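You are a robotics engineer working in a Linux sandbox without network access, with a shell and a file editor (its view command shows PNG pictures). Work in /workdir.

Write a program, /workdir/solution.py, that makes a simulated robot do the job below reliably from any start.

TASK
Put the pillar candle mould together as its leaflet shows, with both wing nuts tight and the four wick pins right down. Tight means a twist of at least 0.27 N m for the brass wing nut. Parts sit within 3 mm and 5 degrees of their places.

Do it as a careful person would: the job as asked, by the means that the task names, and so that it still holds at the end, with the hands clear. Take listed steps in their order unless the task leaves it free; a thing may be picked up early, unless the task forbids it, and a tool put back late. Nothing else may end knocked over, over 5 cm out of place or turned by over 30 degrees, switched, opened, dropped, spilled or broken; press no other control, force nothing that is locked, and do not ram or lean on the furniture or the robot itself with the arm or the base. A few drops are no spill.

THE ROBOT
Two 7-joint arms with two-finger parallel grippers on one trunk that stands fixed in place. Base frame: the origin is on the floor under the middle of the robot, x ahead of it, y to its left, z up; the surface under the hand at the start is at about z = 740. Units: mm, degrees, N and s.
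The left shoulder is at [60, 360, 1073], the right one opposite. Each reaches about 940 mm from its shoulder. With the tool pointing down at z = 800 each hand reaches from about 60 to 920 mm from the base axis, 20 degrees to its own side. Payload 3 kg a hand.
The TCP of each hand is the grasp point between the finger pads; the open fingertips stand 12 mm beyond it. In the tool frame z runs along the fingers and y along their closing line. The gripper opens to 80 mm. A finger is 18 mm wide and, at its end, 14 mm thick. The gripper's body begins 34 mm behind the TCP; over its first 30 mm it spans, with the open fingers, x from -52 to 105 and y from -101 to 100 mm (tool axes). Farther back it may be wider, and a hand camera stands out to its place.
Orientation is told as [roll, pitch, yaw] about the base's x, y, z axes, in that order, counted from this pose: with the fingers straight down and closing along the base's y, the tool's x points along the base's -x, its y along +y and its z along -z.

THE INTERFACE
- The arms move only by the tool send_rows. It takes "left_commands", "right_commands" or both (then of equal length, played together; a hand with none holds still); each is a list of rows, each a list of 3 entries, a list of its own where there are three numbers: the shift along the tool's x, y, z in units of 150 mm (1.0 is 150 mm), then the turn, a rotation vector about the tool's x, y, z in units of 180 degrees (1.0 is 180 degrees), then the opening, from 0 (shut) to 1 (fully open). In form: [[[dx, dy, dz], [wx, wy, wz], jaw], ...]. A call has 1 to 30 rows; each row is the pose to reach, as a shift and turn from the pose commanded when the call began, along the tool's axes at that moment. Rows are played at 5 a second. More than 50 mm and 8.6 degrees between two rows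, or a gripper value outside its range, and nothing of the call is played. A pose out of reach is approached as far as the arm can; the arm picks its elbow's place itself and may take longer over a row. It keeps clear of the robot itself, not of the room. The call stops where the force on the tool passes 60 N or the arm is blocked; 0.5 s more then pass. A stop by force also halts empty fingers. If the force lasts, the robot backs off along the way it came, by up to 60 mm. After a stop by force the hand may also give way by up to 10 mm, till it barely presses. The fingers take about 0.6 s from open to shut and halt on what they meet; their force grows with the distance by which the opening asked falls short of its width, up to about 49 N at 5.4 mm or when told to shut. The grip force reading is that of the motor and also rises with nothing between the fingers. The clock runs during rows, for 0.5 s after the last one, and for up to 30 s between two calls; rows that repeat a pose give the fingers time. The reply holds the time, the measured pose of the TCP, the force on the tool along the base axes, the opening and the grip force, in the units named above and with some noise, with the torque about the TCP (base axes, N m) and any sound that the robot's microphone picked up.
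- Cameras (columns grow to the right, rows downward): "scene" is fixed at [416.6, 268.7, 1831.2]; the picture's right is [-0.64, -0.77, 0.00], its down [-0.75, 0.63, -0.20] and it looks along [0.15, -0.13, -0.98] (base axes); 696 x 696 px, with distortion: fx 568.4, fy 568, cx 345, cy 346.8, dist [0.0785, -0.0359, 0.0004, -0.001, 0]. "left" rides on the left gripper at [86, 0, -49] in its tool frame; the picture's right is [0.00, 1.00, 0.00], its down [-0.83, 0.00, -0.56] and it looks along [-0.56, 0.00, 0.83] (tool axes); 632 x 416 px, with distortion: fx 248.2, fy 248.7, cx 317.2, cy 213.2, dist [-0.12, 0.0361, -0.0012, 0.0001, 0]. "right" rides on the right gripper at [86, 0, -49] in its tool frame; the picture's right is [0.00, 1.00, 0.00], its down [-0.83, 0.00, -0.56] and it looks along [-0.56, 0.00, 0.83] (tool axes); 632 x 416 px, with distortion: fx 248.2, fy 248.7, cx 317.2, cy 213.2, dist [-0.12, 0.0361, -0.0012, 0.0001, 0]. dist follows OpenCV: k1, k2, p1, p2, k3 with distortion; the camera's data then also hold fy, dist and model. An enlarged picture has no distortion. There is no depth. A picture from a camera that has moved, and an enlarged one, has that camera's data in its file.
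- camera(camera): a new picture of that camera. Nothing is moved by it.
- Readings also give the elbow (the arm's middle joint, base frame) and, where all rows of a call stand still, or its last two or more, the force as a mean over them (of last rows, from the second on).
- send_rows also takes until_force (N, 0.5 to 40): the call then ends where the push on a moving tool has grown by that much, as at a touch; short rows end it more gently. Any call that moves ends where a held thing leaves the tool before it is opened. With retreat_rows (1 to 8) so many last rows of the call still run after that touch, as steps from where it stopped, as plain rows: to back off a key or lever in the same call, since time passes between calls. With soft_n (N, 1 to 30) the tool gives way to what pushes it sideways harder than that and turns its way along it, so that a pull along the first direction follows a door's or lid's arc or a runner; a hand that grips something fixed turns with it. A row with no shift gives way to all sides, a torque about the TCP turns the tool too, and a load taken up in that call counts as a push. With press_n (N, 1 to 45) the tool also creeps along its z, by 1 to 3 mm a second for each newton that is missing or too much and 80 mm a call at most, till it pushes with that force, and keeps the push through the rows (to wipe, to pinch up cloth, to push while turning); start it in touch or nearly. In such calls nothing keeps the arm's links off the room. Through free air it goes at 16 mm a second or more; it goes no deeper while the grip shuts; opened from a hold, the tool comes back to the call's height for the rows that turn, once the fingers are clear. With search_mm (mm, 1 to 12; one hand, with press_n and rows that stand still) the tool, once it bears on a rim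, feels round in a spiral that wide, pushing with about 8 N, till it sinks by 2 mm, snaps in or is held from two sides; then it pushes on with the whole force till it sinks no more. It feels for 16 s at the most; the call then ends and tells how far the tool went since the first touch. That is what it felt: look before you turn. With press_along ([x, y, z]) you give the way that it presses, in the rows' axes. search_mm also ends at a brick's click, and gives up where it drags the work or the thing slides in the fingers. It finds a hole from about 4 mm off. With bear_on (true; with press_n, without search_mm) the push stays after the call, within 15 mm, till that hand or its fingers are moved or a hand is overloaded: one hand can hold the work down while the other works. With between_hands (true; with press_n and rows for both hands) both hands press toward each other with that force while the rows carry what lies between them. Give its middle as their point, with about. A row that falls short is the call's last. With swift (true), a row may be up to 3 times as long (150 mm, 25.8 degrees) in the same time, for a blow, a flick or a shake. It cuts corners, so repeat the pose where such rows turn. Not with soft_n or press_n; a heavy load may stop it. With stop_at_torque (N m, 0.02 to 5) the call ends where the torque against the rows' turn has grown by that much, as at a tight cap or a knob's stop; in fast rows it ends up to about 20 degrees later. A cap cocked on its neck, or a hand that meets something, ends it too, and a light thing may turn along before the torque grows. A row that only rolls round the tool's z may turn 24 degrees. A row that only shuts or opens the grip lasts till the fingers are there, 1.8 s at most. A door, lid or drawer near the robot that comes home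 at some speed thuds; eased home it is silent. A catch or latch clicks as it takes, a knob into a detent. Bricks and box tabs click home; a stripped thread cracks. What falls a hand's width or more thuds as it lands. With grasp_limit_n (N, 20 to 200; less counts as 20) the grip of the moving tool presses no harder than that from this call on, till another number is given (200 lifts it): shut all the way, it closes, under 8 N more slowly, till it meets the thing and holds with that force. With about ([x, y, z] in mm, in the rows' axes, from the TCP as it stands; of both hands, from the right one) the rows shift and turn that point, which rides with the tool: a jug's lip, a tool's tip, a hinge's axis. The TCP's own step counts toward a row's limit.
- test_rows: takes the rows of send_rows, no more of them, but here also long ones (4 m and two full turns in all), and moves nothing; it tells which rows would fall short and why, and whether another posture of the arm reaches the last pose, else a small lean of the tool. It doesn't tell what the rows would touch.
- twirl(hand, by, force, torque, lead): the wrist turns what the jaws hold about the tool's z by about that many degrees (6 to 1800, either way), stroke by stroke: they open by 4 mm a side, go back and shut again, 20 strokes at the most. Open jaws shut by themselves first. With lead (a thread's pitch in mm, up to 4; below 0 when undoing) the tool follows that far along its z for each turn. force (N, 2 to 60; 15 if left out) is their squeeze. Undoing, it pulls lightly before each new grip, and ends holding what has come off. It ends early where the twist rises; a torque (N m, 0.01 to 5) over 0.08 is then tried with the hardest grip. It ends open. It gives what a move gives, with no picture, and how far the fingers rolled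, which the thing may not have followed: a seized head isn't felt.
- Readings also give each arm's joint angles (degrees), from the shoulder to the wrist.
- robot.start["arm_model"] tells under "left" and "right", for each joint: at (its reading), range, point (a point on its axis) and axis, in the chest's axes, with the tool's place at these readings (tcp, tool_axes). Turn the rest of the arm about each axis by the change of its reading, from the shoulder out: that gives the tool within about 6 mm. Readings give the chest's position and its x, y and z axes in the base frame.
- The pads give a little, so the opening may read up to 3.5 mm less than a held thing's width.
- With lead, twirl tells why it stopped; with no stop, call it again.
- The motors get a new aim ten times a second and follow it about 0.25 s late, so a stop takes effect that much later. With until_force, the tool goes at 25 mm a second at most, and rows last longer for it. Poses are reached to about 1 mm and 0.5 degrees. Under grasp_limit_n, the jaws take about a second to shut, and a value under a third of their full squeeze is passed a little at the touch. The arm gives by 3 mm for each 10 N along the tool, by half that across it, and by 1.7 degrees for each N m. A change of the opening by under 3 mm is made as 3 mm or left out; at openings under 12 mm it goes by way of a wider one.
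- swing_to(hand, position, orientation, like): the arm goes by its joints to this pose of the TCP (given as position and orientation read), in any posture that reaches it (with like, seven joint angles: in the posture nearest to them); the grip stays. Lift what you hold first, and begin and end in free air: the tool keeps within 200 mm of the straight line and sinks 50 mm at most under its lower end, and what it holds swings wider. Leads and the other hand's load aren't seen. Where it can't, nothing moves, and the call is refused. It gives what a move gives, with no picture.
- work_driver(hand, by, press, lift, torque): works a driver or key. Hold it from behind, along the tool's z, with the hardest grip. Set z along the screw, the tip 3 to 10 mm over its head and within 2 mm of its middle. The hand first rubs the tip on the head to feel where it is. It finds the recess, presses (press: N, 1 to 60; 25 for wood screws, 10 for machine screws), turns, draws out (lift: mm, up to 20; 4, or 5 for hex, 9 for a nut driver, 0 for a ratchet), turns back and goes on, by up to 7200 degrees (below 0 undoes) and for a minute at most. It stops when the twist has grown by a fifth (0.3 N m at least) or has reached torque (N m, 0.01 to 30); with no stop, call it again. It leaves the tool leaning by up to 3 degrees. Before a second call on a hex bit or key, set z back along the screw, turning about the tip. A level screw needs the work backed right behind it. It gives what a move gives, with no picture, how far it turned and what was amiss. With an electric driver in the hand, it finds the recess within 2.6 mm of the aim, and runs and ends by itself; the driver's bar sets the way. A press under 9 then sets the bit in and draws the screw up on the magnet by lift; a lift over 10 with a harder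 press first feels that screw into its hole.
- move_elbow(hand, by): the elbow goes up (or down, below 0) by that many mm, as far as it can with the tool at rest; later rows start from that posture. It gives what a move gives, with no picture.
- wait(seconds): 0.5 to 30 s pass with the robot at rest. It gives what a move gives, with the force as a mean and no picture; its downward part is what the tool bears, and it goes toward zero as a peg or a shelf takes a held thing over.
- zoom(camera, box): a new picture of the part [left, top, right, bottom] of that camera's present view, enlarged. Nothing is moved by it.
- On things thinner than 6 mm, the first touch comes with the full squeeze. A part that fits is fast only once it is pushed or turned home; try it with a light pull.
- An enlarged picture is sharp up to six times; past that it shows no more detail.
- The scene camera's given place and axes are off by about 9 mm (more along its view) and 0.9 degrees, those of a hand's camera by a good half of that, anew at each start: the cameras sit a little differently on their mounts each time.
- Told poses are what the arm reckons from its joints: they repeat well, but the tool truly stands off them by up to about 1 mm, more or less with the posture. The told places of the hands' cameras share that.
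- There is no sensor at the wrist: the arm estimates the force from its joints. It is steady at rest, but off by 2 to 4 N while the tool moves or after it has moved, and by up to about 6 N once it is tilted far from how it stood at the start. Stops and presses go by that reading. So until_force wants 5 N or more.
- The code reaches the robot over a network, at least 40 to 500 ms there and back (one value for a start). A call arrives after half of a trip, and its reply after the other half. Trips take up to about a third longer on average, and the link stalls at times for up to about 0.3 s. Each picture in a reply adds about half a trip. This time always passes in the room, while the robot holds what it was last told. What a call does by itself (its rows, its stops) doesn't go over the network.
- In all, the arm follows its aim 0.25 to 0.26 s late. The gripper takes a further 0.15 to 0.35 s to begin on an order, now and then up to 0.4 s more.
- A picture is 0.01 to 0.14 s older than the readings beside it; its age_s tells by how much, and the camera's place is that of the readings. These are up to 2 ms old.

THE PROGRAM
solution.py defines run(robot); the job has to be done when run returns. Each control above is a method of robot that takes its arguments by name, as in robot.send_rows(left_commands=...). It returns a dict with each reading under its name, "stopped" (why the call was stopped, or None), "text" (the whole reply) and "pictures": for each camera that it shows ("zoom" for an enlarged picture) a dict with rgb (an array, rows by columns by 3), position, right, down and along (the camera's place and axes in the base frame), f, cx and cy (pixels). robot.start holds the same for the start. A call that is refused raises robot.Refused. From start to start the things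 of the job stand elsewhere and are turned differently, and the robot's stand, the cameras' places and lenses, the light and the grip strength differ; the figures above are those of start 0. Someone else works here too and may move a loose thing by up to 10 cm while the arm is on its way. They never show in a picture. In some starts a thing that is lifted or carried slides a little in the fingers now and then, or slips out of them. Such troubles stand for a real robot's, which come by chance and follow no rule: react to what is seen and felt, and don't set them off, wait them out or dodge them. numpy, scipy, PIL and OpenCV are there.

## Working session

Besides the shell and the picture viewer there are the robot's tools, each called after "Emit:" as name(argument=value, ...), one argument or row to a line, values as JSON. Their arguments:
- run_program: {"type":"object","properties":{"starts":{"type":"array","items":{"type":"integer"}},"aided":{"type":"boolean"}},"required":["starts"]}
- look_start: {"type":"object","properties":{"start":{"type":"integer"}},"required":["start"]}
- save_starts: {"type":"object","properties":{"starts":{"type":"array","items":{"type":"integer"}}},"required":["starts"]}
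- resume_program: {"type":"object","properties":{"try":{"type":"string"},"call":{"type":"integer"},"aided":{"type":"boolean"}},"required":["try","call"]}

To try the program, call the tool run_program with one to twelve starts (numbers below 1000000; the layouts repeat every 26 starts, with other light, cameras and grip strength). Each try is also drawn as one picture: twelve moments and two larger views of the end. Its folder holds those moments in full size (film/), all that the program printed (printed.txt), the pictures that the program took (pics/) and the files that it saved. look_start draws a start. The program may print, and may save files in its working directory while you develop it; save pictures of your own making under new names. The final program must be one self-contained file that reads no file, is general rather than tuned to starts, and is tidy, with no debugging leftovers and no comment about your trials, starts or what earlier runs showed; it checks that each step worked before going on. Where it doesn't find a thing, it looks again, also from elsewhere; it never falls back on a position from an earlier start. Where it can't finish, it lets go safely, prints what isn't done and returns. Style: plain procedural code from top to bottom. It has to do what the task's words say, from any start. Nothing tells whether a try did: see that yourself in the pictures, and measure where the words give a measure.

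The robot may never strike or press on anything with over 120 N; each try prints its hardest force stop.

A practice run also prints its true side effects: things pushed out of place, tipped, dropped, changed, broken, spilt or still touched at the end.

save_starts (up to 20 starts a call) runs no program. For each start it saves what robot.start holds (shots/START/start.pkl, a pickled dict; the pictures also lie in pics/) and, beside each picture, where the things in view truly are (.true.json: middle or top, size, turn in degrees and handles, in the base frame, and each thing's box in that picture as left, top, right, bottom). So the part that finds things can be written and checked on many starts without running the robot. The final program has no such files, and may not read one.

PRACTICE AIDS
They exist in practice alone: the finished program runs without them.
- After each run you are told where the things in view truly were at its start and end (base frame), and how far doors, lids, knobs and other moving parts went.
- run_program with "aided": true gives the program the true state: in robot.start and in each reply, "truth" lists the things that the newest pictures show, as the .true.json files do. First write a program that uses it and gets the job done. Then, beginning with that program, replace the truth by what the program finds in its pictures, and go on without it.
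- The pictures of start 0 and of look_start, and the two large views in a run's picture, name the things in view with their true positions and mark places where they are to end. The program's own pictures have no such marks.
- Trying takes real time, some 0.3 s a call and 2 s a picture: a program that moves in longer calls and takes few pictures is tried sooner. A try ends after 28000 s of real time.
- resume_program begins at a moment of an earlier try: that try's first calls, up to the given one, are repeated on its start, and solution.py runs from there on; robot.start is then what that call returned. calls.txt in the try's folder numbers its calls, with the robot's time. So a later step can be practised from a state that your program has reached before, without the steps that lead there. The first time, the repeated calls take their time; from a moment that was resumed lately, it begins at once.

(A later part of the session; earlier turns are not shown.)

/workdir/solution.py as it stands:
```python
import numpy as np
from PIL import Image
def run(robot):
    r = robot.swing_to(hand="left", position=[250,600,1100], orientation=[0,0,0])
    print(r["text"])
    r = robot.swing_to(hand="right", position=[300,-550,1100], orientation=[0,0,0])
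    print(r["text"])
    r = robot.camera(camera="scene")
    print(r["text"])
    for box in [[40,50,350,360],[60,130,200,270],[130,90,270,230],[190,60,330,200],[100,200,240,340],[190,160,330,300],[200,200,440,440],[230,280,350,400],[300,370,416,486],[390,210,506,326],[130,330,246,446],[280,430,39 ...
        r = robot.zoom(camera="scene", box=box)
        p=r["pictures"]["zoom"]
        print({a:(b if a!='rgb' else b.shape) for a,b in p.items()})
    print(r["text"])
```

View /workdir/dev/m.png

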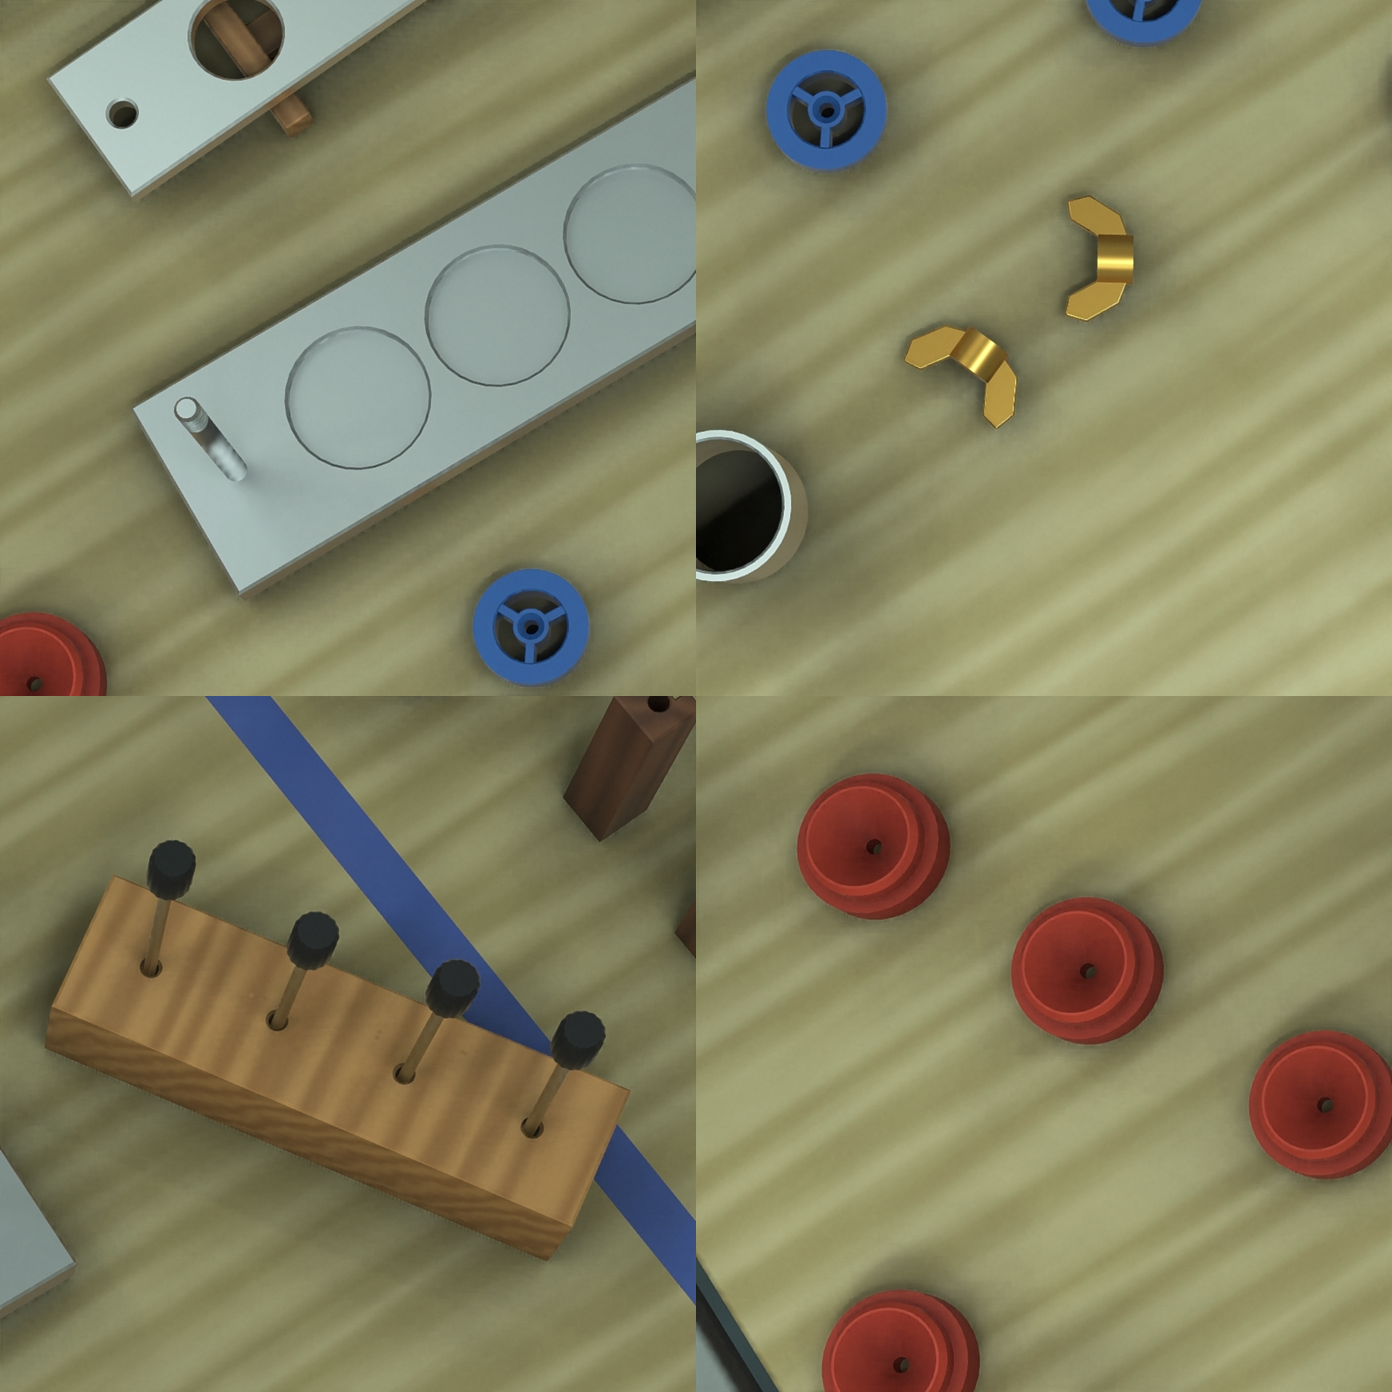

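Emit:
save_starts(
  starts=[13,14,15],
)

```text
shots/13: start.pkl, pics/000_scene.true.json, pics/000_right.true.json, pics/000_left.true.json
shots/14: start.pkl, pics/000_scene.true.json, pics/000_right.true.json, pics/000_left.true.json
shots/15: start.pkl, pics/000_scene.true.json, pics/000_right.true.json, pics/000_left.true.json
```

```bash
cd /workdir; python3 -c "
import json,pickle
import numpy as np
for s in range(16):
    T={}
    for c in ('scene','left','right'):
        for t in json.load(open(f'shots/{s}/pics/000_{c}.true.json'))['things']:
            T[(t['name'],tuple(t['centre']))]=t
    st=pickle.load(open(f'shots/{s}/start.pkl','rb'))
    p=st['pictures']['scene']
    print(s, p['position'], p['along'], p['f'], p['rgb'].shape, st['pictures']['left']['f'], st['pictures']['left']['rgb'].shape, st['left_position'], st['right_position'])
    names=sorted(set(k[0] for k in T))
    for n in names:
        print('   ',n,[ (tuple(int(v) for v in t['centre']),int(t['yaw']),t['tilt']) if n in('mould stand',) else tuple(int(v) for v in t['centre'])+((t['tilt'],) if t['tilt']>1 else ()) for k,t in T.items() if k[0]==n])
"
python3 -c "
from PIL import Image
W=Image.new('RGB',(1392,1392))
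for i,s in enumerate((2,3,4,5)): W.paste(Image.open(f'/workdir/shots/{s}/pics/000_scene.png').resize((696,696)),((i%2)*696,(i//2)*696))
W.save('/workdir/dev/m.png')
"
```

```text
0 [ 416.6  268.7 1831.2] [ 0.1526 -0.1285 -0.9799] 568.4 (696, 696, 3) 248.2 (416, 632, 3) [648.7, 182.4, 1037.5] [463.0, -225.1, 1076.2]
    blue pin guide [(836, -110, 747), (551, 118, 747), (461, 66, 747), (586, 221, 747)]
    mould stand [((670, 136, 796), -99, 0)]
    mould tube [(612, 506, 775), (509, 323, 775), (398, 386, 775), (907, 491, 775)]
    red tip plug [(702, 510, 751), (764, 389, 751), (680, 358, 751), (842, 418, 751)]
    wick pin [(545, -138, 803), (583, -120, 803), (623, -100, 803)]
1 [ 242.9  404.8 2080. ] [ 0.2682 -0.2389 -0.9333] 865.9 (696, 696, 3) 248.2 (416, 632, 3) [544.3, 125.7, 1056.5] [499.7, -230.5, 1051.3]
    blue pin guide [(519, -144, 746), (460, 221, 746), (856, -197, 746), (759, -238, 746)]
    mould stand [((649, 65, 795), -94, 0)]
    mould tube [(551, 441, 773), (369, 282, 773), (737, 335, 773), (691, 415, 773)]
    red tip plug [(519, 1, 749), (613, 299, 749), (452, 344, 749), (915, 386, 749)]
    wick pin [(595, -163, 802), (637, -161, 802), (681, -156, 802)]
2 [  57.6 1048.3 1619.1] [ 0.4415 -0.6537 -0.6146] 920.7 (696, 696, 3) 248.2 (416, 632, 3) [577.4, 207.1, 1089.5] [553.7, -270.4, 1075.2]
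    blue pin guide [(630, -53, 737), (486, -124, 737), (565, 63, 737), (768, -10, 737)]
    mould stand [((640, 180, 787), -88, 0)]
    mould tube [(609, 386, 765), (519, 392, 765), (697, 381, 765), (815, 448, 765)]
    red tip plug [(374, 462, 741), (443, 203, 741), (366, 233, 741), (741, 489, 741)]
    wick pin [(745, -163, 794), (782, -141, 794), (819, -118, 794)]
3 [ 370.9  791.9 1399.7] [ 0.2946 -0.7489 -0.5936] 602.8 (696, 696, 3) 248.2 (416, 632, 3) [657.7, 154.9, 1081.2] [600.1, -299.9, 1021.5]
    blue pin guide [(754, -84, 738), (482, 70, 738), (587, 110, 738), (493, 1, 738)]
    mould stand [((685, 178, 787), -97, 0)]
    mould tube [(485, 147, 765), (660, 439, 765), (802, 445, 765), (923, 385, 765)]
    red tip plug [(763, 380, 741), (468, 290, 741), (551, 358, 741), (784, 290, 741)]
    wick pin [(562, -181, 794), (604, -184, 794), (648, -185, 794)]
4 [ 438.4  -60.3 1828.4] [ 0.1588  0.0836 -0.9838] 663.9 (696, 696, 3) 248.2 (416, 632, 3) [334.3, 31.1, 1142.0] [490.5, -327.1, 1068.6]
    blue pin guide [(564, 4, 752), (454, -125, 752), (848, -195, 752), (774, -166, 752)]
    mould stand [((679, 65, 801), -101, 0)]
    mould tube [(494, 201, 780), (774, 329, 780), (451, 298, 780), (859, 357, 780)]
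    red tip plug [(697, 380, 756), (524, 443, 756), (589, 270, 756), (845, 273, 756)]
    wick pin [(611, -234, 809), (651, -245, 809), (694, -256, 809)]
5 [ 102.4  243.9 2094.1] [ 0.343  -0.0102 -0.9393] 920.7 (696, 696, 3) 248.2 (416, 632, 3) [495.9, 282.6, 1127.4] [499.8, -165.3, 1087.8]
    blue pin guide [(332, 117, 755), (827, 6, 755), (601, 65, 755), (507, 122, 755)]
    mould stand [((609, 252, 804), -88, 0)]
    mould tube [(492, 329, 782), (410, 582, 782), (816, 558, 782), (694, 605, 782)]
    red tip plug [(395, 388, 758), (486, 428, 758), (725, 510, 758), (621, 563, 758)]
    wick pin [(546, -49, 811), (588, -48, 811), (632, -45, 811)]
6 [ 418.7 -107.2 1809.3] [ 0.261   0.152  -0.9533] 783.6 (696, 696, 3) 248.2 (416, 632, 3) [532.9, 174.5, 1041.7] [449.6, -278.8, 1065.6]
    blue pin guide [(596, -133, 739), (524, -40, 739), (689, -81, 739), (897, -219, 739)]
    mould stand [((615, 132, 788), -90, 0)]
    mould tube [(530, 408, 767), (684, 399, 767), (781, 246, 767), (478, 310, 767)]
    red tip plug [(401, 61, 743), (873, 443, 743), (373, 266, 743), (783, 420, 743)]
    wick pin [(638, -249, 795), (678, -239, 795), (721, -226, 795)]
7 [ 226.6 -136.7 2115.8] [ 0.3094  0.1718 -0.9353] 920.7 (696, 696, 3) 248.2 (416, 632, 3) [517.8, 133.7, 1107.4] [519.7, -309.5, 1133.8]
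    blue pin guide [(544, -55, 752), (592, -165, 752), (422, -39, 752), (497, -137, 752)]
    mould stand [((649, 128, 802), -93, 0)]
    mould tube [(915, 372, 780), (659, 455, 780), (482, 403, 780), (822, 410, 780)]
    red tip plug [(767, 327, 756), (519, 121, 756), (575, 304, 756), (553, 475, 756)]
    wick pin [(665, -153, 809), (698, -178, 809), (735, -203, 809)]
8 [ 472.5  104.5 1817.3] [ 0.1956  0.0151 -0.9806] 773.5 (696, 696, 3) 248.2 (416, 632, 3) [547.6, 167.7, 1057.6] [460.7, -238.5, 1084.0]
    blue pin guide [(525, 0, 748), (809, -44, 748), (595, -33, 748), (893, -173, 748)]
    mould stand [((699, 133, 797), -95, 0)]
    mould tube [(545, 243, 775), (563, 382, 775), (688, 451, 775), (907, 450, 775)]
    red tip plug [(602, 457, 751), (813, 479, 751), (755, 345, 751), (834, 349, 751)]
    wick pin [(694, -121, 804), (735, -129, 804), (778, -136, 804)]
9 [ 391.3  751.1 1540.5] [ 0.2407 -0.6137 -0.7519] 748.1 (696, 696, 3) 248.2 (416, 632, 3) [662.6, 211.4, 1088.0] [487.0, -200.1, 1069.9]
    blue pin guide [(556, -108, 742), (557, -14, 742), (783, -258, 742), (440, -188, 742)]
    mould stand [((657, 150, 792), -98, 0)]
    mould tube [(487, 119, 770), (584, 377, 770), (671, 447, 770), (786, 336, 770)]
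    red tip plug [(454, 288, 746), (583, 453, 746), (433, 365, 746), (669, 363, 746)]
    wick pin [(698, -142, 799), (740, -144, 799), (784, -145, 799)]
10 [ 258.7  243.7 2161. ] [ 0.2679 -0.1226 -0.9556] 891.6 (696, 696, 3) 248.2 (416, 632, 3) [583.6, 202.6, 1116.6] [488.2, -213.4, 1106.1]
    blue pin guide [(735, -87, 754), (603, -244, 754), (852, -180, 754), (807, -82, 754)]
    mould stand [((667, 142, 803), -90, 0)]
    mould tube [(705, 446, 782), (435, 301, 782), (771, 304, 782), (784, 395, 782)]
    red tip plug [(549, 311, 758), (578, 412, 758), (497, 125, 758), (934, 414, 758)]
    wick pin [(536, -147, 811), (577, -138, 811), (620, -128, 811)]
11 [ 299.6  189.6 2138.1] [ 0.2624 -0.0115 -0.9649] 920.7 (696, 696, 3) 248.2 (416, 632, 3) [515.3, 221.2, 1038.4] [622.7, -314.7, 1067.2]
    blue pin guide [(864, -30, 742), (746, 10, 742), (553, -126, 742), (837, -133, 742)]
    mould stand [((690, 191, 791), -87, 0)]
    mould tube [(582, 429, 769), (805, 499, 769), (605, 504, 769), (765, 342, 769)]
    red tip plug [(571, 230, 745), (412, 379, 745), (579, 342, 745), (832, 412, 745)]
    wick pin [(632, -77, 798), (673, -70, 798), (716, -61, 798)]
12 [ 398.3   70.1 1878.9] [ 0.159   0.1227 -0.9796] 675.1 (696, 696, 3) 248.2 (416, 632, 3) [509.2, 272.1, 1093.9] [648.7, -179.2, 1065.0]
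    blue pin guide [(511, 286, 752), (576, 104, 752), (487, 191, 752), (757, 96, 752)]
    mould stand [((644, 312, 801), -79, 0)]
    mould tube [(580, 603, 780), (444, 406, 780), (738, 591, 780), (805, 591, 780)]
    red tip plug [(639, 528, 756), (451, 551, 756), (880, 636, 756), (544, 509, 756)]
    wick pin [(566, -34, 809), (608, -33, 809), (652, -31, 809)]
13 [ 444.9 -190.6 1777.2] [ 0.1682  0.2511 -0.9532] 813.2 (696, 696, 3) 248.2 (416, 632, 3) [633.0, 282.6, 1040.3] [520.0, -303.2, 1101.9]
    blue pin guide [(808, -173, 754), (527, -71, 754), (612, -256, 754), (430, -137, 754)]
    mould stand [((621, 102, 804), -85, 0)]
    mould tube [(526, 347, 782), (411, 280, 782), (661, 389, 782), (858, 319, 782)]
    red tip plug [(436, 380, 758), (476, 145, 758), (770, 338, 758), (665, 308, 758)]
    wick pin [(622, -108, 811), (664, -105, 811), (708, -101, 811)]
14 [ 424.1   98.1 1792.1] [ 0.2531  0.0289 -0.967 ] 798.2 (696, 696, 3) 248.2 (416, 632, 3) [492.1, 159.4, 1046.2] [486.2, -202.3, 1045.5]
    blue pin guide [(563, 93, 739), (479, 127, 739), (669, -21, 739), (564, -145, 739)]
    mould stand [((672, 190, 788), -94, 0)]
    mould tube [(628, 424, 766), (793, 380, 766), (951, 448, 766), (436, 382, 766)]
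    red tip plug [(497, 286, 742), (507, 391, 742), (750, 478, 742), (828, 458, 742)]
    wick pin [(682, -93, 795), (722, -104, 795), (765, -114, 795)]
15 [ 200.7  692.9 1459. ] [ 0.4962 -0.5914 -0.6356] 646.4 (696, 696, 3) 248.2 (416, 632, 3) [649.6, 206.2, 1121.5] [589.0, -256.7, 1072.7]
    blue pin guide [(889, -137, 756), (419, 206, 756), (489, 40, 756), (590, -157, 756)]
    mould stand [((640, 146, 806), -92, 0)]
    mould tube [(487, 266, 784), (615, 428, 784), (714, 443, 784), (814, 417, 784)]
    red tip plug [(401, 309, 760), (608, 347, 760), (941, 421, 760), (706, 352, 760)]
    wick pin [(681, -147, 813), (723, -145, 813), (767, -140, 813)]
```

View /workdir/dev/m.png

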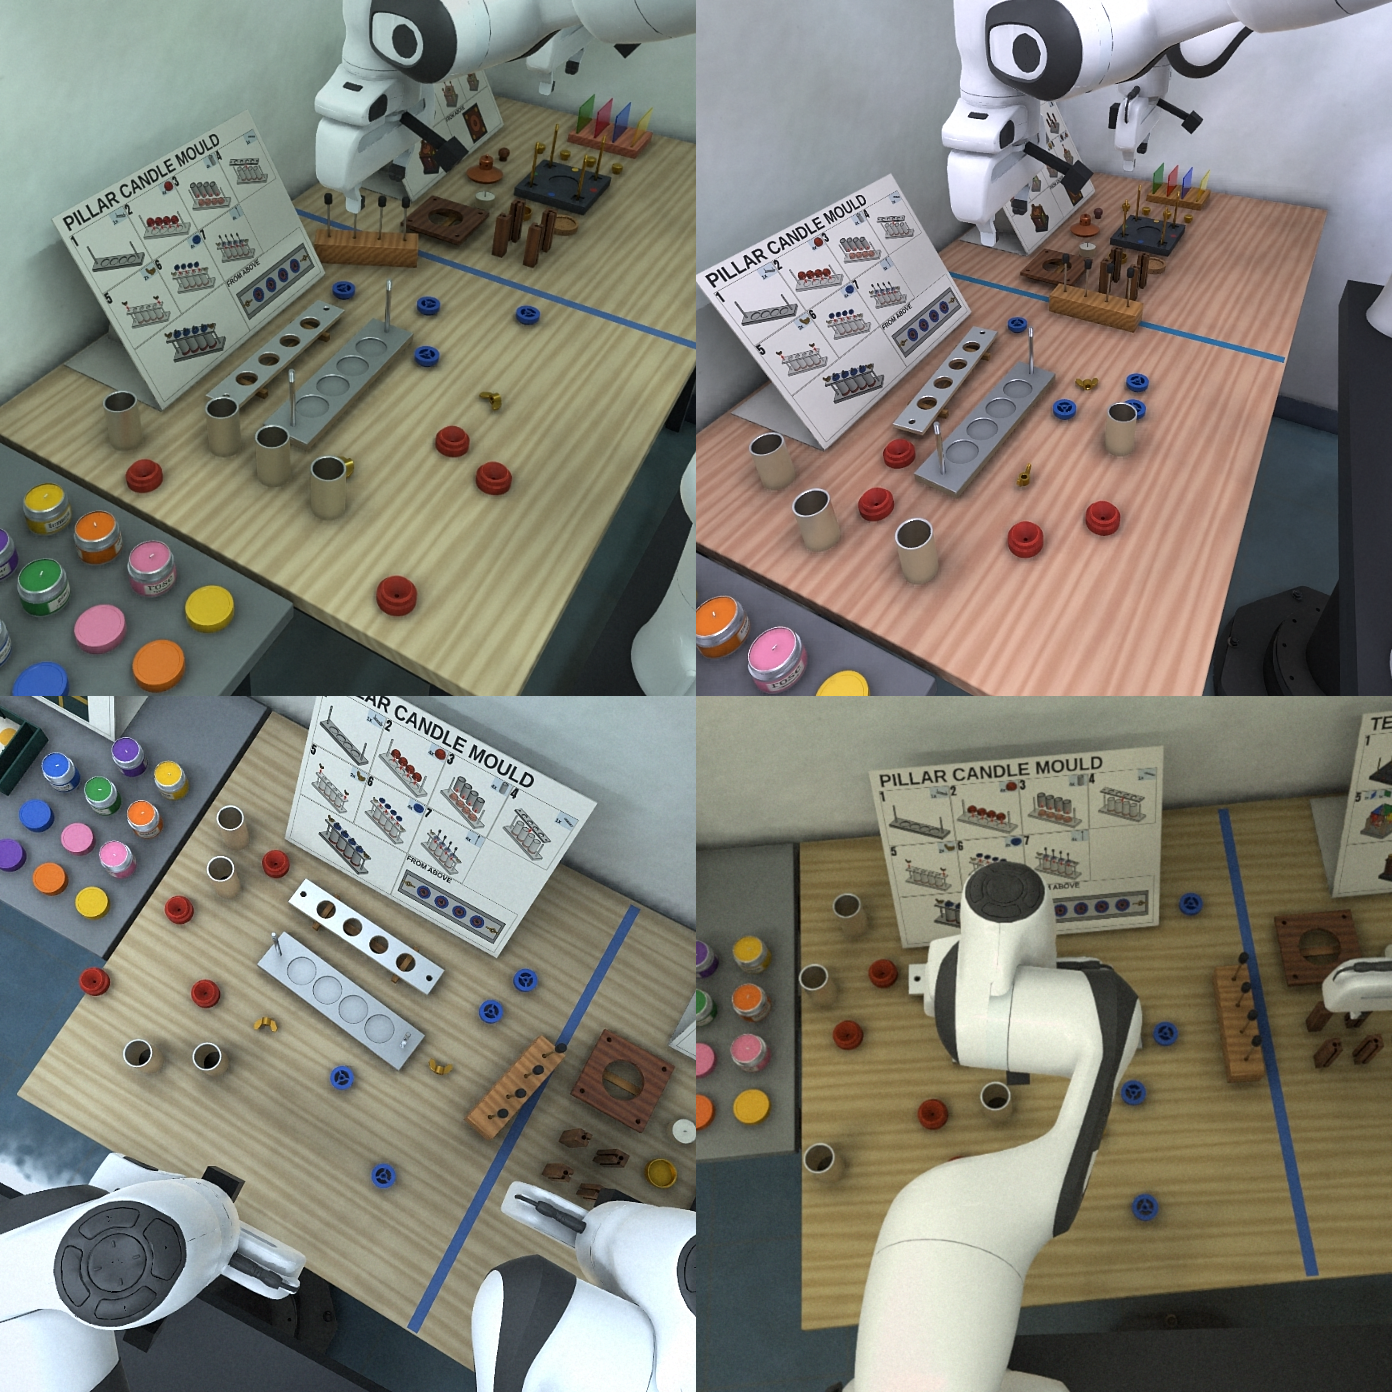

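```bash
cd /workdir; cat > dev/base.py <<'EOF'
import time, pickle
import numpy as np, cv2
from scipy.spatial.transform import Rotation as Rot
R0 = np.diag([-1.0, 1.0, -1.0])
class S: pass
def ori(yaw=0, pitch=0, roll=0):
    return Rot.from_euler('xyz', [roll, pitch, yaw], degrees=True).as_matrix() @ R0
def rpy(R):
    return Rot.from_matrix(R @ R0).as_euler('xyz', degrees=True)
def note(r):
    if 'left_position' in r: S.r = r
    return r
def begin(robot):
    S.robot = robot; S.r = robot.start; S.jaw = {h: min(1, robot.start[h+'_opening']/80) for h in ('left','right')}; S.n = 0
def pose(h='left'):
    o = S.r[h+'_orientation']
    return np.array(S.r[h+'_position'], float), ori(o[2], o[1], o[0])
def rows_to(h, p, R, jaw, step=40, turn=8.0, hold=0):
    p0, Ra = pose(h)
    d = Ra.T @ (np.asarray(p, float) - p0)
    w = Rot.from_matrix(Ra.T @ R).as_rotvec(degrees=True)
    n = int(max(1, np.ceil(np.linalg.norm(d)/step), np.ceil(np.linalg.norm(w)/turn)))
    rows = [[(d*k/n/150).tolist(), (w*k/n/180).tolist(), float(jaw)] for k in range(1, n+1)]
    return rows + [rows[-1]]*hold
def move(p=None, R=None, jaw=None, h='left', step=40, turn=8.0, hold=0, **kw):
    p0, Ra = pose(h)
    if p is None: p = p0
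    if R is None: R = Ra
    if jaw is not None: S.jaw[h] = jaw/80
    while True:
        rows = rows_to(h, p, R, S.jaw[h], step, turn, hold)
        r = note(S.robot.send_rows(**{h+'_commands': rows[:30]}, **kw))
        if len(rows) <= 30 or r['stopped']: return r
def brief(tag='', h='left'):
    r = S.r
    print(tag, 't', r['clock'], r[h+'_position'], r[h+'_orientation'], 'F', r[h+'_contact_force'], 'T', r[h+'_torque'], 'open', r[h+'_opening'], r[h+'_gripper_force'], 'stop', r['stopped'])
def project(pic, P):
    P = np.atleast_2d(np.asarray(P, float)) - pic['position']
    x = P @ pic['right']; y = P @ pic['down']; z = P @ pic['along']
    x = x/z; y = y/z
    if 'dist' in pic:
        k1,k2,p1,p2,k3 = pic['dist']; r2 = x*x+y*y
        g = 1+k1*r2+k2*r2**2+k3*r2**3
        x, y = x*g+2*p1*x*y+p2*(r2+2*x*x), y*g+p1*(r2+2*y*y)+2*p2*x*y
    return np.stack([pic['f']*x+pic['cx'], pic.get('fy', pic['f'])*y+pic['cy']], -1)
def keep(name, pic):
    pickle.dump((pic, {k:v for k,v in S.r.items() if k not in('pictures','arm_model')}), open(name+'.pkl','wb'))
    cv2.imwrite(name+'.png', pic['rgb'][..., ::-1])
def snap(cam, name):
    r = S.robot.camera(camera=cam); keep(name, r['pictures'][cam]); S.t = r.get('truth'); return r['pictures'][cam]
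def zoom_at(cam, pic, P, half, name):
    u, v = project(pic, P)[0]
    H, W = pic['rgb'].shape[:2]
    hy = half*H/W
    box = [int(max(0,u-half)), int(max(0,v-hy)), int(min(W,u+half)), int(min(H,v+hy))]
    r = S.robot.zoom(camera=cam, box=box); keep(name, r['pictures']['zoom']); S.t = r.get('truth'); return r['pictures']['zoom']
EOF
cat dev/base.py > solution.py; cat >> solution.py <<'EOF'
def run(robot):
    begin(robot)
    t=time.time()
    r = move([560,136,960], ori(0)); brief('a'); print(time.time()-t, list(r.keys()), list(r['pictures'].keys())); print(r['text']); print([x['name'] for x in r.get('truth',[])] if isinstance(r.get('truth'),list) else r.get('truth'))
    t=time.time(); r = move([560,136,960], ori(0)); brief('b'); print(time.time()-t)
    t=time.time(); r = move([690,136,920], ori(0)); brief('c'); print(time.time()-t)
    t=time.time(); p = snap('left','v1'); print(time.time()-t); print(S.t)
    t=time.time(); zoom_at('left', p, [690,265,800], 70, 'rod'); print(time.time()-t); print(S.t)
    zoom_at('left', p, [780,140,770], 110, 'plate'); print(S.t)
    r = move([500,220,850], ori(0)); brief('d')
    p = snap('left','v2'); print(S.t)
    sc = robot.start['pictures']['scene']
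    zoom_at('scene', sc, [500,220,900], 100, 'hand')
EOF
```

```text
(no output)
```

Emit:
run_program(
  starts=[0],
  aided=true,
)

```text
start 0: the program ran to its end; ended at 8 s after 9 calls; force stops 0; side effects: none; picture: runs/005_start0/film.png
truly, at the start (base frame, mm): mould stand middle [670.0, 136.0, 796.0], turned -99.0 degrees; red tip plug middle [702.0, 510.0, 751.0], turned -131.0 degrees; mould tube middle [612.0, 506.0, 775.0], turned 60.0 degrees; blue pin guide middle [836.0, -110.0, 747.0], turned 60.0 degrees; wick pin middle [545.0, -138.0, 803.0], turned -65.0 degrees; red tip plug middle [764.0, 389.0, 751.0], turned 11.0 degrees; mould tube middle [509.0, 323.0, 775.0], turned 128.0 degrees; blue pin guide middle [551.0, 118.0, 747.0], turned 159.0 degrees; wick pin middle [583.0, -120.0, 803.0], turned -65.0 degrees; red tip plug middle [680.0, 358.0, 751.0], turned 70.0 degrees; mould tube middle [398.0, 386.0, 775.0], turned -179.0 degrees; blue pin guide middle [461.0, 66.0, 747.0], turned -54.0 degrees; wick pin middle [623.0, -100.0, 803.0], turned -65.0 degrees; red tip plug middle [842.0, 418.0, 751.0], turned -108.0 degrees; mould tube middle [907.0, 491.0, 775.0], turned 88.0 degrees; blue pin guide middle [586.0, 221.0, 747.0], turned 168.0 degrees
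truly, at the end (base frame, mm): mould stand middle [670.0, 136.0, 796.0], turned -99.0 degrees; red tip plug middle [702.0, 510.0, 751.0], turned -131.0 degrees; mould tube middle [612.0, 506.0, 775.0], turned 60.0 degrees; blue pin guide middle [836.0, -110.0, 747.0], turned 60.0 degrees; wick pin middle [545.0, -138.0, 803.0], turned -65.0 degrees; red tip plug middle [764.0, 389.0, 751.0], turned 11.0 degrees; mould tube middle [509.0, 323.0, 775.0], turned 128.0 degrees; blue pin guide middle [551.0, 118.0, 747.0], turned 159.0 degrees; wick pin middle [583.0, -120.0, 803.0], turned -65.0 degrees; red tip plug middle [680.0, 358.0, 751.0], turned 70.0 degrees; mould tube middle [398.0, 386.0, 775.0], turned -179.0 degrees; blue pin guide middle [461.0, 66.0, 747.0], turned -54.0 degrees; wick pin middle [623.0, -100.0, 803.0], turned -65.0 degrees; red tip plug middle [842.0, 418.0, 751.0], turned -108.0 degrees; mould tube middle [907.0, 491.0, 775.0], turned 88.0 degrees; blue pin guide middle [586.0, 221.0, 747.0], turned 168.0 degrees
', 'centre': [586.0, 221.0, 747.0], 'size': [38.0, 36.0, 15.0], 'yaw': 168.0, 'tilt': 0, 'foot_top_z': [740.0, 755.0]}]
d t 6.9 [500.3, 220.5, 848.1] [-0.3, -0.3, 0.2] F [0.5, -0.3, 1.0] T [0.16, -0.02, -0.16] open 79.9 0.0 stop None
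[{'name': 'mould stand', 'centre': [670.0, 136.0, 796.0], 'size': [296.0, 74.0, 113.0], 'yaw': -99.0, 'tilt': 0, 'foot_top_z': [740.0, 853.0]}, {'name': 'red tip plug', 'centre': [702.0, 510.0, 751.0], 'size': [46.0, 46.0, 22.0], 'yaw': -131.0, 'tilt': 0, 'foot_top_z': [740.0, 762.0]}, {'name': 'mould tube', 'centre': [612.0, 506.0, 775.0], 'size': [44.0, 42.0, 70.0], 'yaw': 60.0, 'tilt': 0, 'foot_top_z': [740.0, 810.0]}, {'name': 'blue pin guide', 'centre': [836.0, -110.0, 747.0], 'size': [38.0, 36.0, 15.0], 'yaw': 60.0, 'tilt': 0, 'foot_top_z': [740.0, 755.0]}, {'name': 'wick pin', 'centre': [545.0, -138.0, 803.0], 'size': [14.0, 14.0, 116.0], 'yaw': -65.0, 'tilt': 1, 'foot_top_z': [745.0, 861.0]}, {'name': 'red tip plug', 'centre': [764.0, 389.0, 751.0], 'size': [46.0, 46.0, 22.0], 'yaw': 11.0, 'tilt': 0, 'foot_top_z': [740.0, 762.0]}, {'name': 'mould tube', 'centre': [509.0, 323.0, 775.0], 'size': [44.0, 42.0, 70.0], 'yaw': 128.0, 'tilt': 0, 'foot_top_z': [740.0, 810.0]}, {'name': 'blue pin guide', 'centre': [551.0, 118.0, 747.0], 'size': [38.0, 36.0, 15.0], 'yaw': 159.0, 'tilt': 0, 'foot_top_z': [740.0, 755.0]}, {'name': 'wick pin', 'centre': [583.0, -120.0, 803.0], 'size': [14.0, 14.0, 116.0], 'yaw': -65.0, 'tilt': 1, 'foot_top_z': [745.0, 861.0]}, {'name': 'red tip plug', 'centre': [680.0, 358.0, 751.0], 'size': [46.0, 46.0, 22.0], 'yaw': 70.0, 'tilt': 0, 'foot_top_z': [740.0, 762.0]}, {'name': 'mould tube', 'centre': [398.0, 386.0, 775.0], 'size': [44.0, 42.0, 70.0], 'yaw': -179.0, 'tilt': 0, 'foot_top_z': [740.0, 810.0]}, {'name': 'blue pin guide', 'centre': [461.0, 66.0, 747.0], 'size': [38.0, 36.0, 15.0], 'yaw': -54.0, 'tilt': 0, 'foot_top_z': [740.0, 755.0]}, {'name': 'wick pin', 'centre': [623.0, -100.0, 803.0], 'size': [14.0, 14.0, 116.0], 'yaw': -65.0, 'tilt':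 1, 'foot_top_z': [745.0, 861.0]}, {'name': 'red tip plug', 'centre': [842.0, 418.0, 751.0], 'size': [46.0, 46.0, 22.0], 'yaw': -108.0, 'tilt': 0, 'foot_top_z': [740.0, 762.0]}, {'name': 'mould tube', 'centre': [907.0, 491.0, 775.0], 'size': [44.0, 42.0, 70.0], 'yaw': 88.0, 'tilt': 0, 'foot_top_z': [740.0, 810.0]}, {'name': 'blue pin guide', 'centre': [586.0, 221.0, 747.0], 'size': [38.0, 36.0, 15.0], 'yaw': 168.0, 'tilt': 0, 'foot_top_z': [740.0, 755.0]}]
```

```bash
cd /workdir; cut -c1-260 runs/005_start0/printed.txt | head -50; ls runs/005_start0 runs/005_start0/pics; cat runs/005_start0/calls.txt
```

```text
a t 1.5 [559.3, 136.1, 960.5] [0.1, -0.1, 0.2] F [0.2, 0.2, 0.9] T [-0.06, -0.23, -0.23] open 79.9 0.1 stop None
0.5451509952545166 ['stopped', 'text', 'clock', 'left_position', 'left_orientation', 'left_contact_force', 'left_torque', 'left_opening', 'left_gripper_force', 'left_joint angles', 'left_elbow', 'right_position', 'right_orientation', 'right_contact_force', 'ri
clock: 1.5
left_position: [559.3, 136.1, 960.5]
left_orientation: [0.1, -0.1, 0.2]
left_contact_force: [0.2, 0.2, 0.9]
left_torque: [-0.06, -0.23, -0.23]
left_opening: 79.9
left_gripper_force: 0.1
left_joint angles: [17.0, 8.0, 7.3, 126.0, -1.5, 46.0, 25.4]
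left_elbow: [176.9, 314.0, 1374.8]
right_position: [463.0, -225.0, 1076.2]
right_orientation: [0.0, 0.0, 0.0]
right_contact_force: [-0.6, -0.2, -0.8]
right_torque: [-0.01, 0.01, 0.06]
right_opening: 79.9
right_gripper_force: 0.0
right_joint angles: [10.7, -21.6, 7.3, 140.4, 3.1, 61.1, 16.0]
right_elbow: [18.1, -357.0, 1397.0]
left joints allow a turn about the tool's z of: [240.0, -90.0]
chest position: [0.1, 0.1, 1073.0]
chest axes: [[1.0, 0.0, 0.0], [0.0, 1.0, -0.0001], [0.0, 0.0001, 1.0]]
['mould stand', 'red tip plug', 'mould tube', 'blue pin guide', 'wick pin', 'red tip plug', 'mould tube', 'blue pin guide', 'wick pin', 'red tip plug', 'mould tube', 'blue pin guide', 'wick pin', 'red tip plug', 'mould tube', 'blue pin guide']
b t 2.4 [560.1, 135.6, 960.1] [0.0, 0.0, -0.4] F [-0.5, 0.0, 1.0] T [0.15, -0.18, -0.1] open 79.9 0.1 stop None
0.3250391483306885
c t 3.9 [690.1, 135.9, 919.6] [0.1, 0.4, 0.1] F [-1.2, -0.6, -0.1] T [0.23, -0.28, -0.37] open 79.9 0.0 stop None
0.5330920219421387
0.5581200122833252
[{'name': 'mould stand', 'centre': [670.0, 136.0, 796.0], 'size': [296.0, 74.0, 113.0], 'yaw': -99.0, 'tilt': 0, 'foot_top_z': [740.0, 853.0]}, {'name': 'red tip plug', 'centre': [702.0, 510.0, 751.0], 'size': [46.0, 46.0, 22.0], 'yaw': -131.0, 'tilt': 0, 'foo
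0.4600996971130371
[{'name': 'mould stand', 'centre': [670.0, 136.0, 796.0], 'size': [296.0, 74.0, 113.0], 'yaw': -99.0, 'tilt': 0, 'foot_top_z': [740.0, 853.0]}, {'name': 'red tip plug', 'centre': [702.0, 510.0, 751.0], 'size': [46.0, 46.0, 22.0], 'yaw': -131.0, 'tilt': 0, 'foo
[{'name': 'mould stand', 'centre': [670.0, 136.0, 796.0], 'size': [296.0, 74.0, 113.0], 'yaw': -99.0, 'tilt': 0, 'foot_top_z': [740.0, 853.0]}, {'name': 'red tip plug', 'centre': [702.0, 510.0, 751.0], 'size': [46.0, 46.0, 22.0], 'yaw': -131.0, 'tilt': 0, 'foo
d t 6.9 [500.3, 220.5, 848.1] [-0.3, -0.3, 0.2] F [0.5, -0.3, 1.0] T [0.16, -0.02, -0.16] open 79.9 0.0 stop None
[{'name': 'mould stand', 'centre': [670.0, 136.0, 796.0], 'size': [296.0, 74.0, 113.0], 'yaw': -99.0, 'tilt': 0, 'foot_top_z': [740.0, 853.0]}, {'name': 'red tip plug', 'centre': [702.0, 510.0, 751.0], 'size': [46.0, 46.0, 22.0], 'yaw': -131.0, 'tilt': 0, 'foo
runs/005_start0:
calls.txt
film
film.png
hand.pkl
hand.png
pics
plate.pkl
plate.png
printed.txt
rod.pkl
rod.png
solution.py
v1.pkl
v1.png
v2.pkl
v2.png

runs/005_start0/pics:
000_left.json
000_left.png
000_right.json
000_right.png
000_scene.json
000_scene.png
004_left.json
004_left.png
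005_zoom.json
005_zoom.png
006_zoom.json
006_zoom.png
009_left.json
009_left.png
010_zoom.json
010_zoom.png
1 1.5 s send_rows
2 2.4 s send_rows
3 3.9 s send_rows
4 4.2 s camera
5 4.5 s zoom
6 4.9 s zoom
7 6.9 s send_rows
8 7.1 s camera
9 7.5 s zoom
```

```bash
cd /workdir; cat > dev/mont.py <<'EOF'
import sys
from PIL import Image
def mont(files, cols=2, out='/workdir/dev/m.png', scale=1.0):
    ims=[Image.open(f).convert('RGB') for f in files]
    ims=[m.resize((int(m.width*scale),int(m.height*scale)),Image.LANCZOS) for m in ims]
    w=max(m.width for m in ims); rows=[ims[i:i+cols] for i in range(0,len(ims),cols)]
    H=sum(max(m.height for m in r) for r in rows)
    W=Image.new('RGB',(w*cols,H)); y=0
    for r in rows:
        for i,m in enumerate(r): W.paste(m,(i*w,y))
        y+=max(m.height for m in r)
    W.save(out)
if __name__=='__main__':
    mont(sys.argv[3:], int(sys.argv[1]), scale=float(sys.argv[2]))
EOF
cd runs/005_start0; python3 ../../dev/mont.py 2 1 v1.png v2.png rod.png plate.png hand.png
```

```text
(no output)
```

View /workdir/dev/m.png

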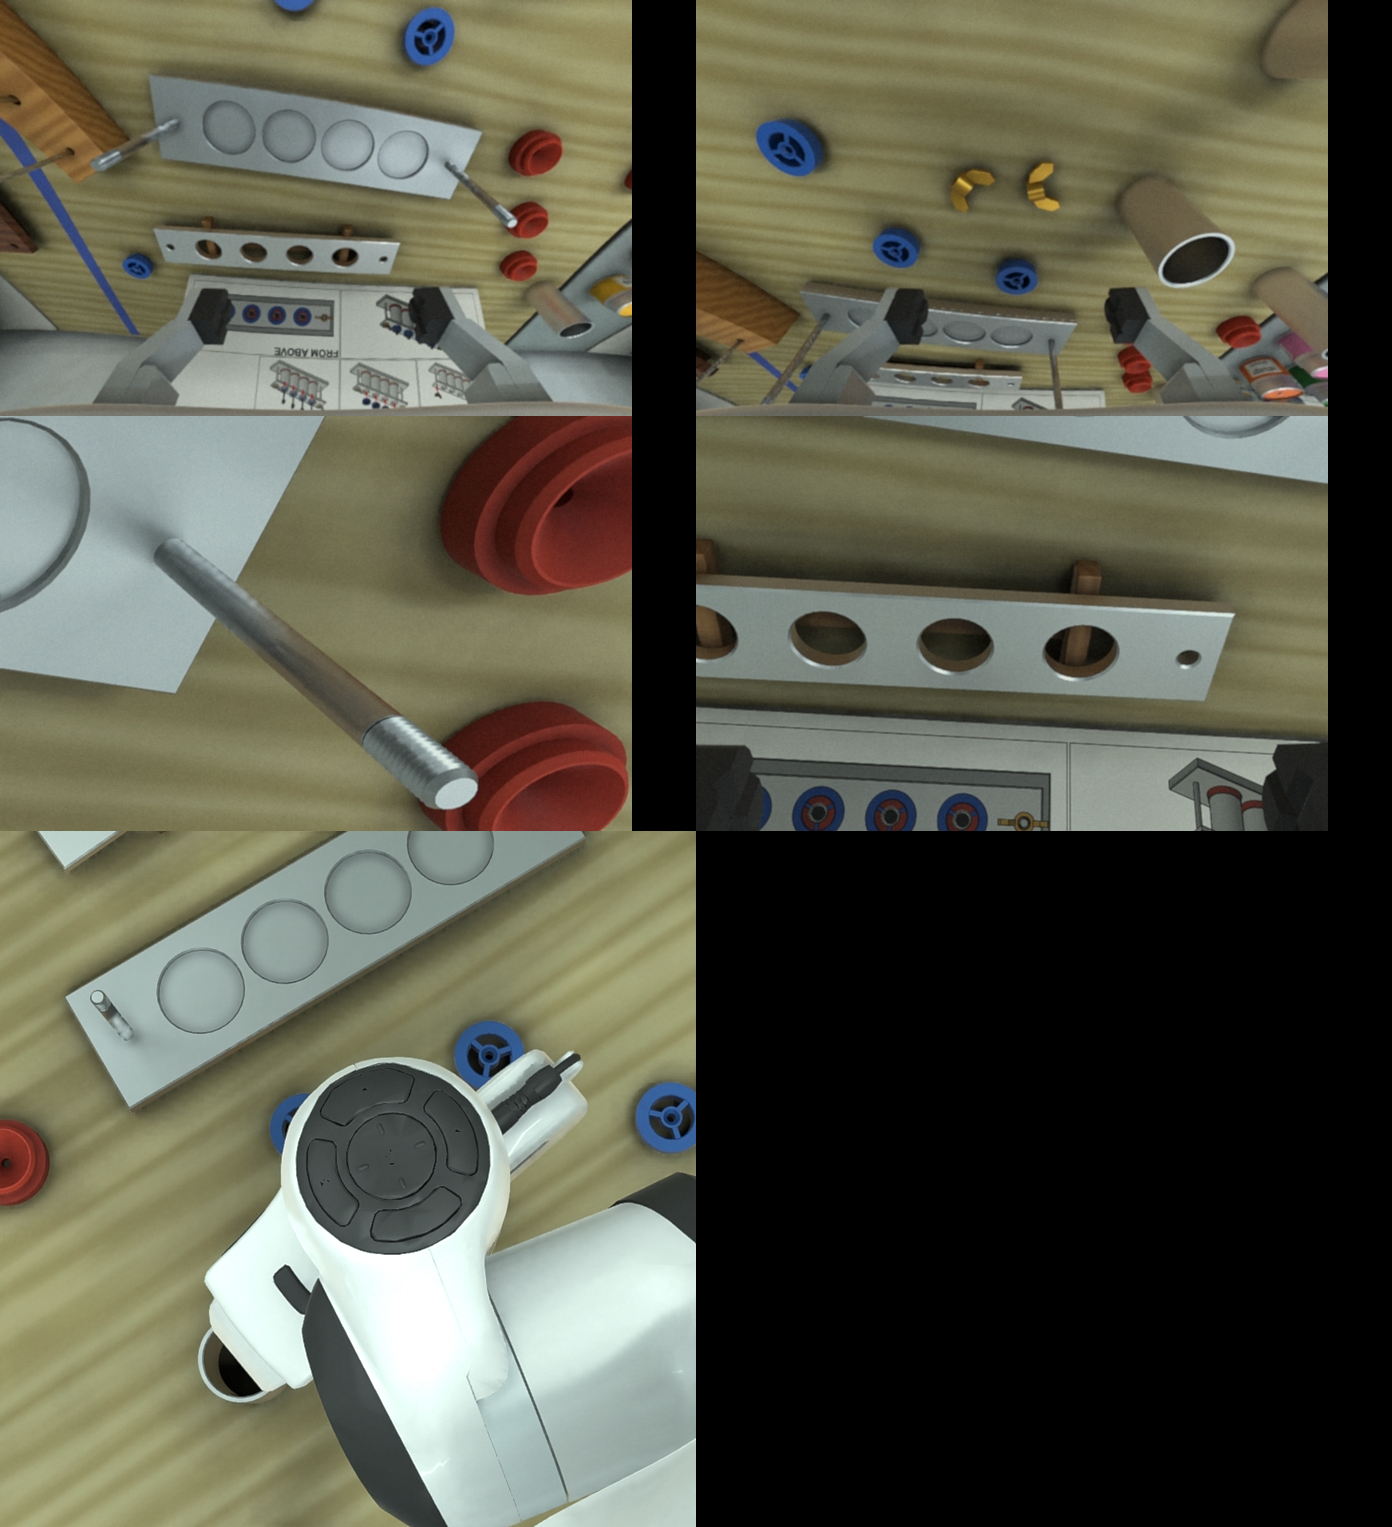

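```bash
cd /workdir; cat >> dev/base.py <<'EOF'
CAM = np.array([86.0, 0, -49]); ALONG = np.array([-0.5628, 0, 0.8266])
def frame(yaw, tilt=0, roll=0):
    return Rot.from_euler('z', yaw, degrees=True).as_matrix() @ R0 @ Rot.from_euler('YX', [tilt, roll], degrees=True).as_matrix()
def angles(h='left'):
    R = pose(h)[1]
    y = R[:,1]; yaw = np.degrees(np.arctan2(-y[0], y[1]))
    q7 = S.r[h+'_joint angles'][6]; p = pose(h)[0]
    az = np.degrees(np.arctan2(p[1]-(360 if h=='left' else -360), p[0]-60))
    guess = az + (q7 if h=='left' else -q7)
    yaw = guess + (yaw-guess+180) % 360 - 180
    t, r, _ = Rot.from_matrix(frame(yaw).T @ R).as_euler('YXZ', degrees=True)
    return np.array([yaw, t, r])
def go(p, a=None, jaw=None, h='left', step=40, hold=0, **kw):
    if jaw is not None: S.jaw[h] = jaw/80
    if a is None: a = angles(h)
    a = np.array(list(a)+[0]*(3-len(a)), float); p = np.asarray(p, float)
    while True:
        p0, Ra = pose(h); a0 = angles(h)
        n = int(max(1, np.ceil(np.linalg.norm(p-p0)/step), np.ceil(np.linalg.norm(a-a0)/7.5)))
        rows = []
        for k in range(1, min(n, 22)+1):
            rows.append([(Ra.T @ (p-p0)*k/n/150).tolist(), (Rot.from_matrix(Ra.T @ frame(*(a0+(a-a0)*k/n))).as_rotvec()/np.pi).tolist(), float(S.jaw[h])])
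        if n <= 22: rows += [rows[-1]]*hold
        r = note(S.robot.send_rows(**{h+'_commands': rows}, **kw))
        if n <= 22 or r['stopped']: return r
def aim(P, dist, a, off=0):
    R = frame(*a)
    al = Rot.from_euler('y', off, degrees=True).apply(ALONG)
    return np.asarray(P, float) - R @ (CAM + dist*al)
def still(): note(S.robot.wait(seconds=0.5))
EOF
cat dev/base.py > solution.py; cat >> solution.py <<'EOF'
def run(robot):
    begin(robot)
    note(robot.swing_to(hand="right", position=[300,-550,1100], orientation=[0,0,0]))
    C = np.array([670,136,752.])
    k=0
    for a in [(0,0),(75,0),(0,25),(-90,0),(-90,25),(-150,0),(-45,0,20),(-45,0,-20)]:
        go(aim(C+[0,0,30], 290, a), a, hold=2); still(); brief(str(a))
        p = snap('left', f'c{k}'); zoom_at('left', p, C+[0,0,20], 170, f'cz{k}'); k+=1
    parts = dict(plug=[680,358,755], guide=[551,118,750], nut=[490,228,747], tube=[509,323,790], pin=[583,-120,830], plate=[785,120,760])
    for n,P in parts.items():
        for k,a in enumerate([(0,0),(-90,0),(60,0)]):
            p0 = pose()[0]; go([p0[0],p0[1],max(p0[2],930)])
            d = 190 if n!='plate' else 230
            q = aim(P, d, a, -5)
            go([q[0],q[1],max(q[2],930)], a); go(q, a, hold=2); still(); brief(n+str(a))
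            p = snap('left', f'{n}{k}'); zoom_at('left', p, P, dict(plug=55,guide=53,nut=80,tube=85,pin=170,plate=170)[n], f'{n}z{k}')
    go([550,100,1000],(0,0))
    go([450,-150,1000],(90,-56),h='right'); still(); brief('r','right')
    p = snap('right','side'); zoom_at('right', p, [520,100,1050], 120, 'sidez')
    go([550,100,1000],(-90,0)); still()
    p = snap('right','front'); zoom_at('right', p, [550,100,1050], 120, 'frontz')
EOF
```

```text
(no output)
```

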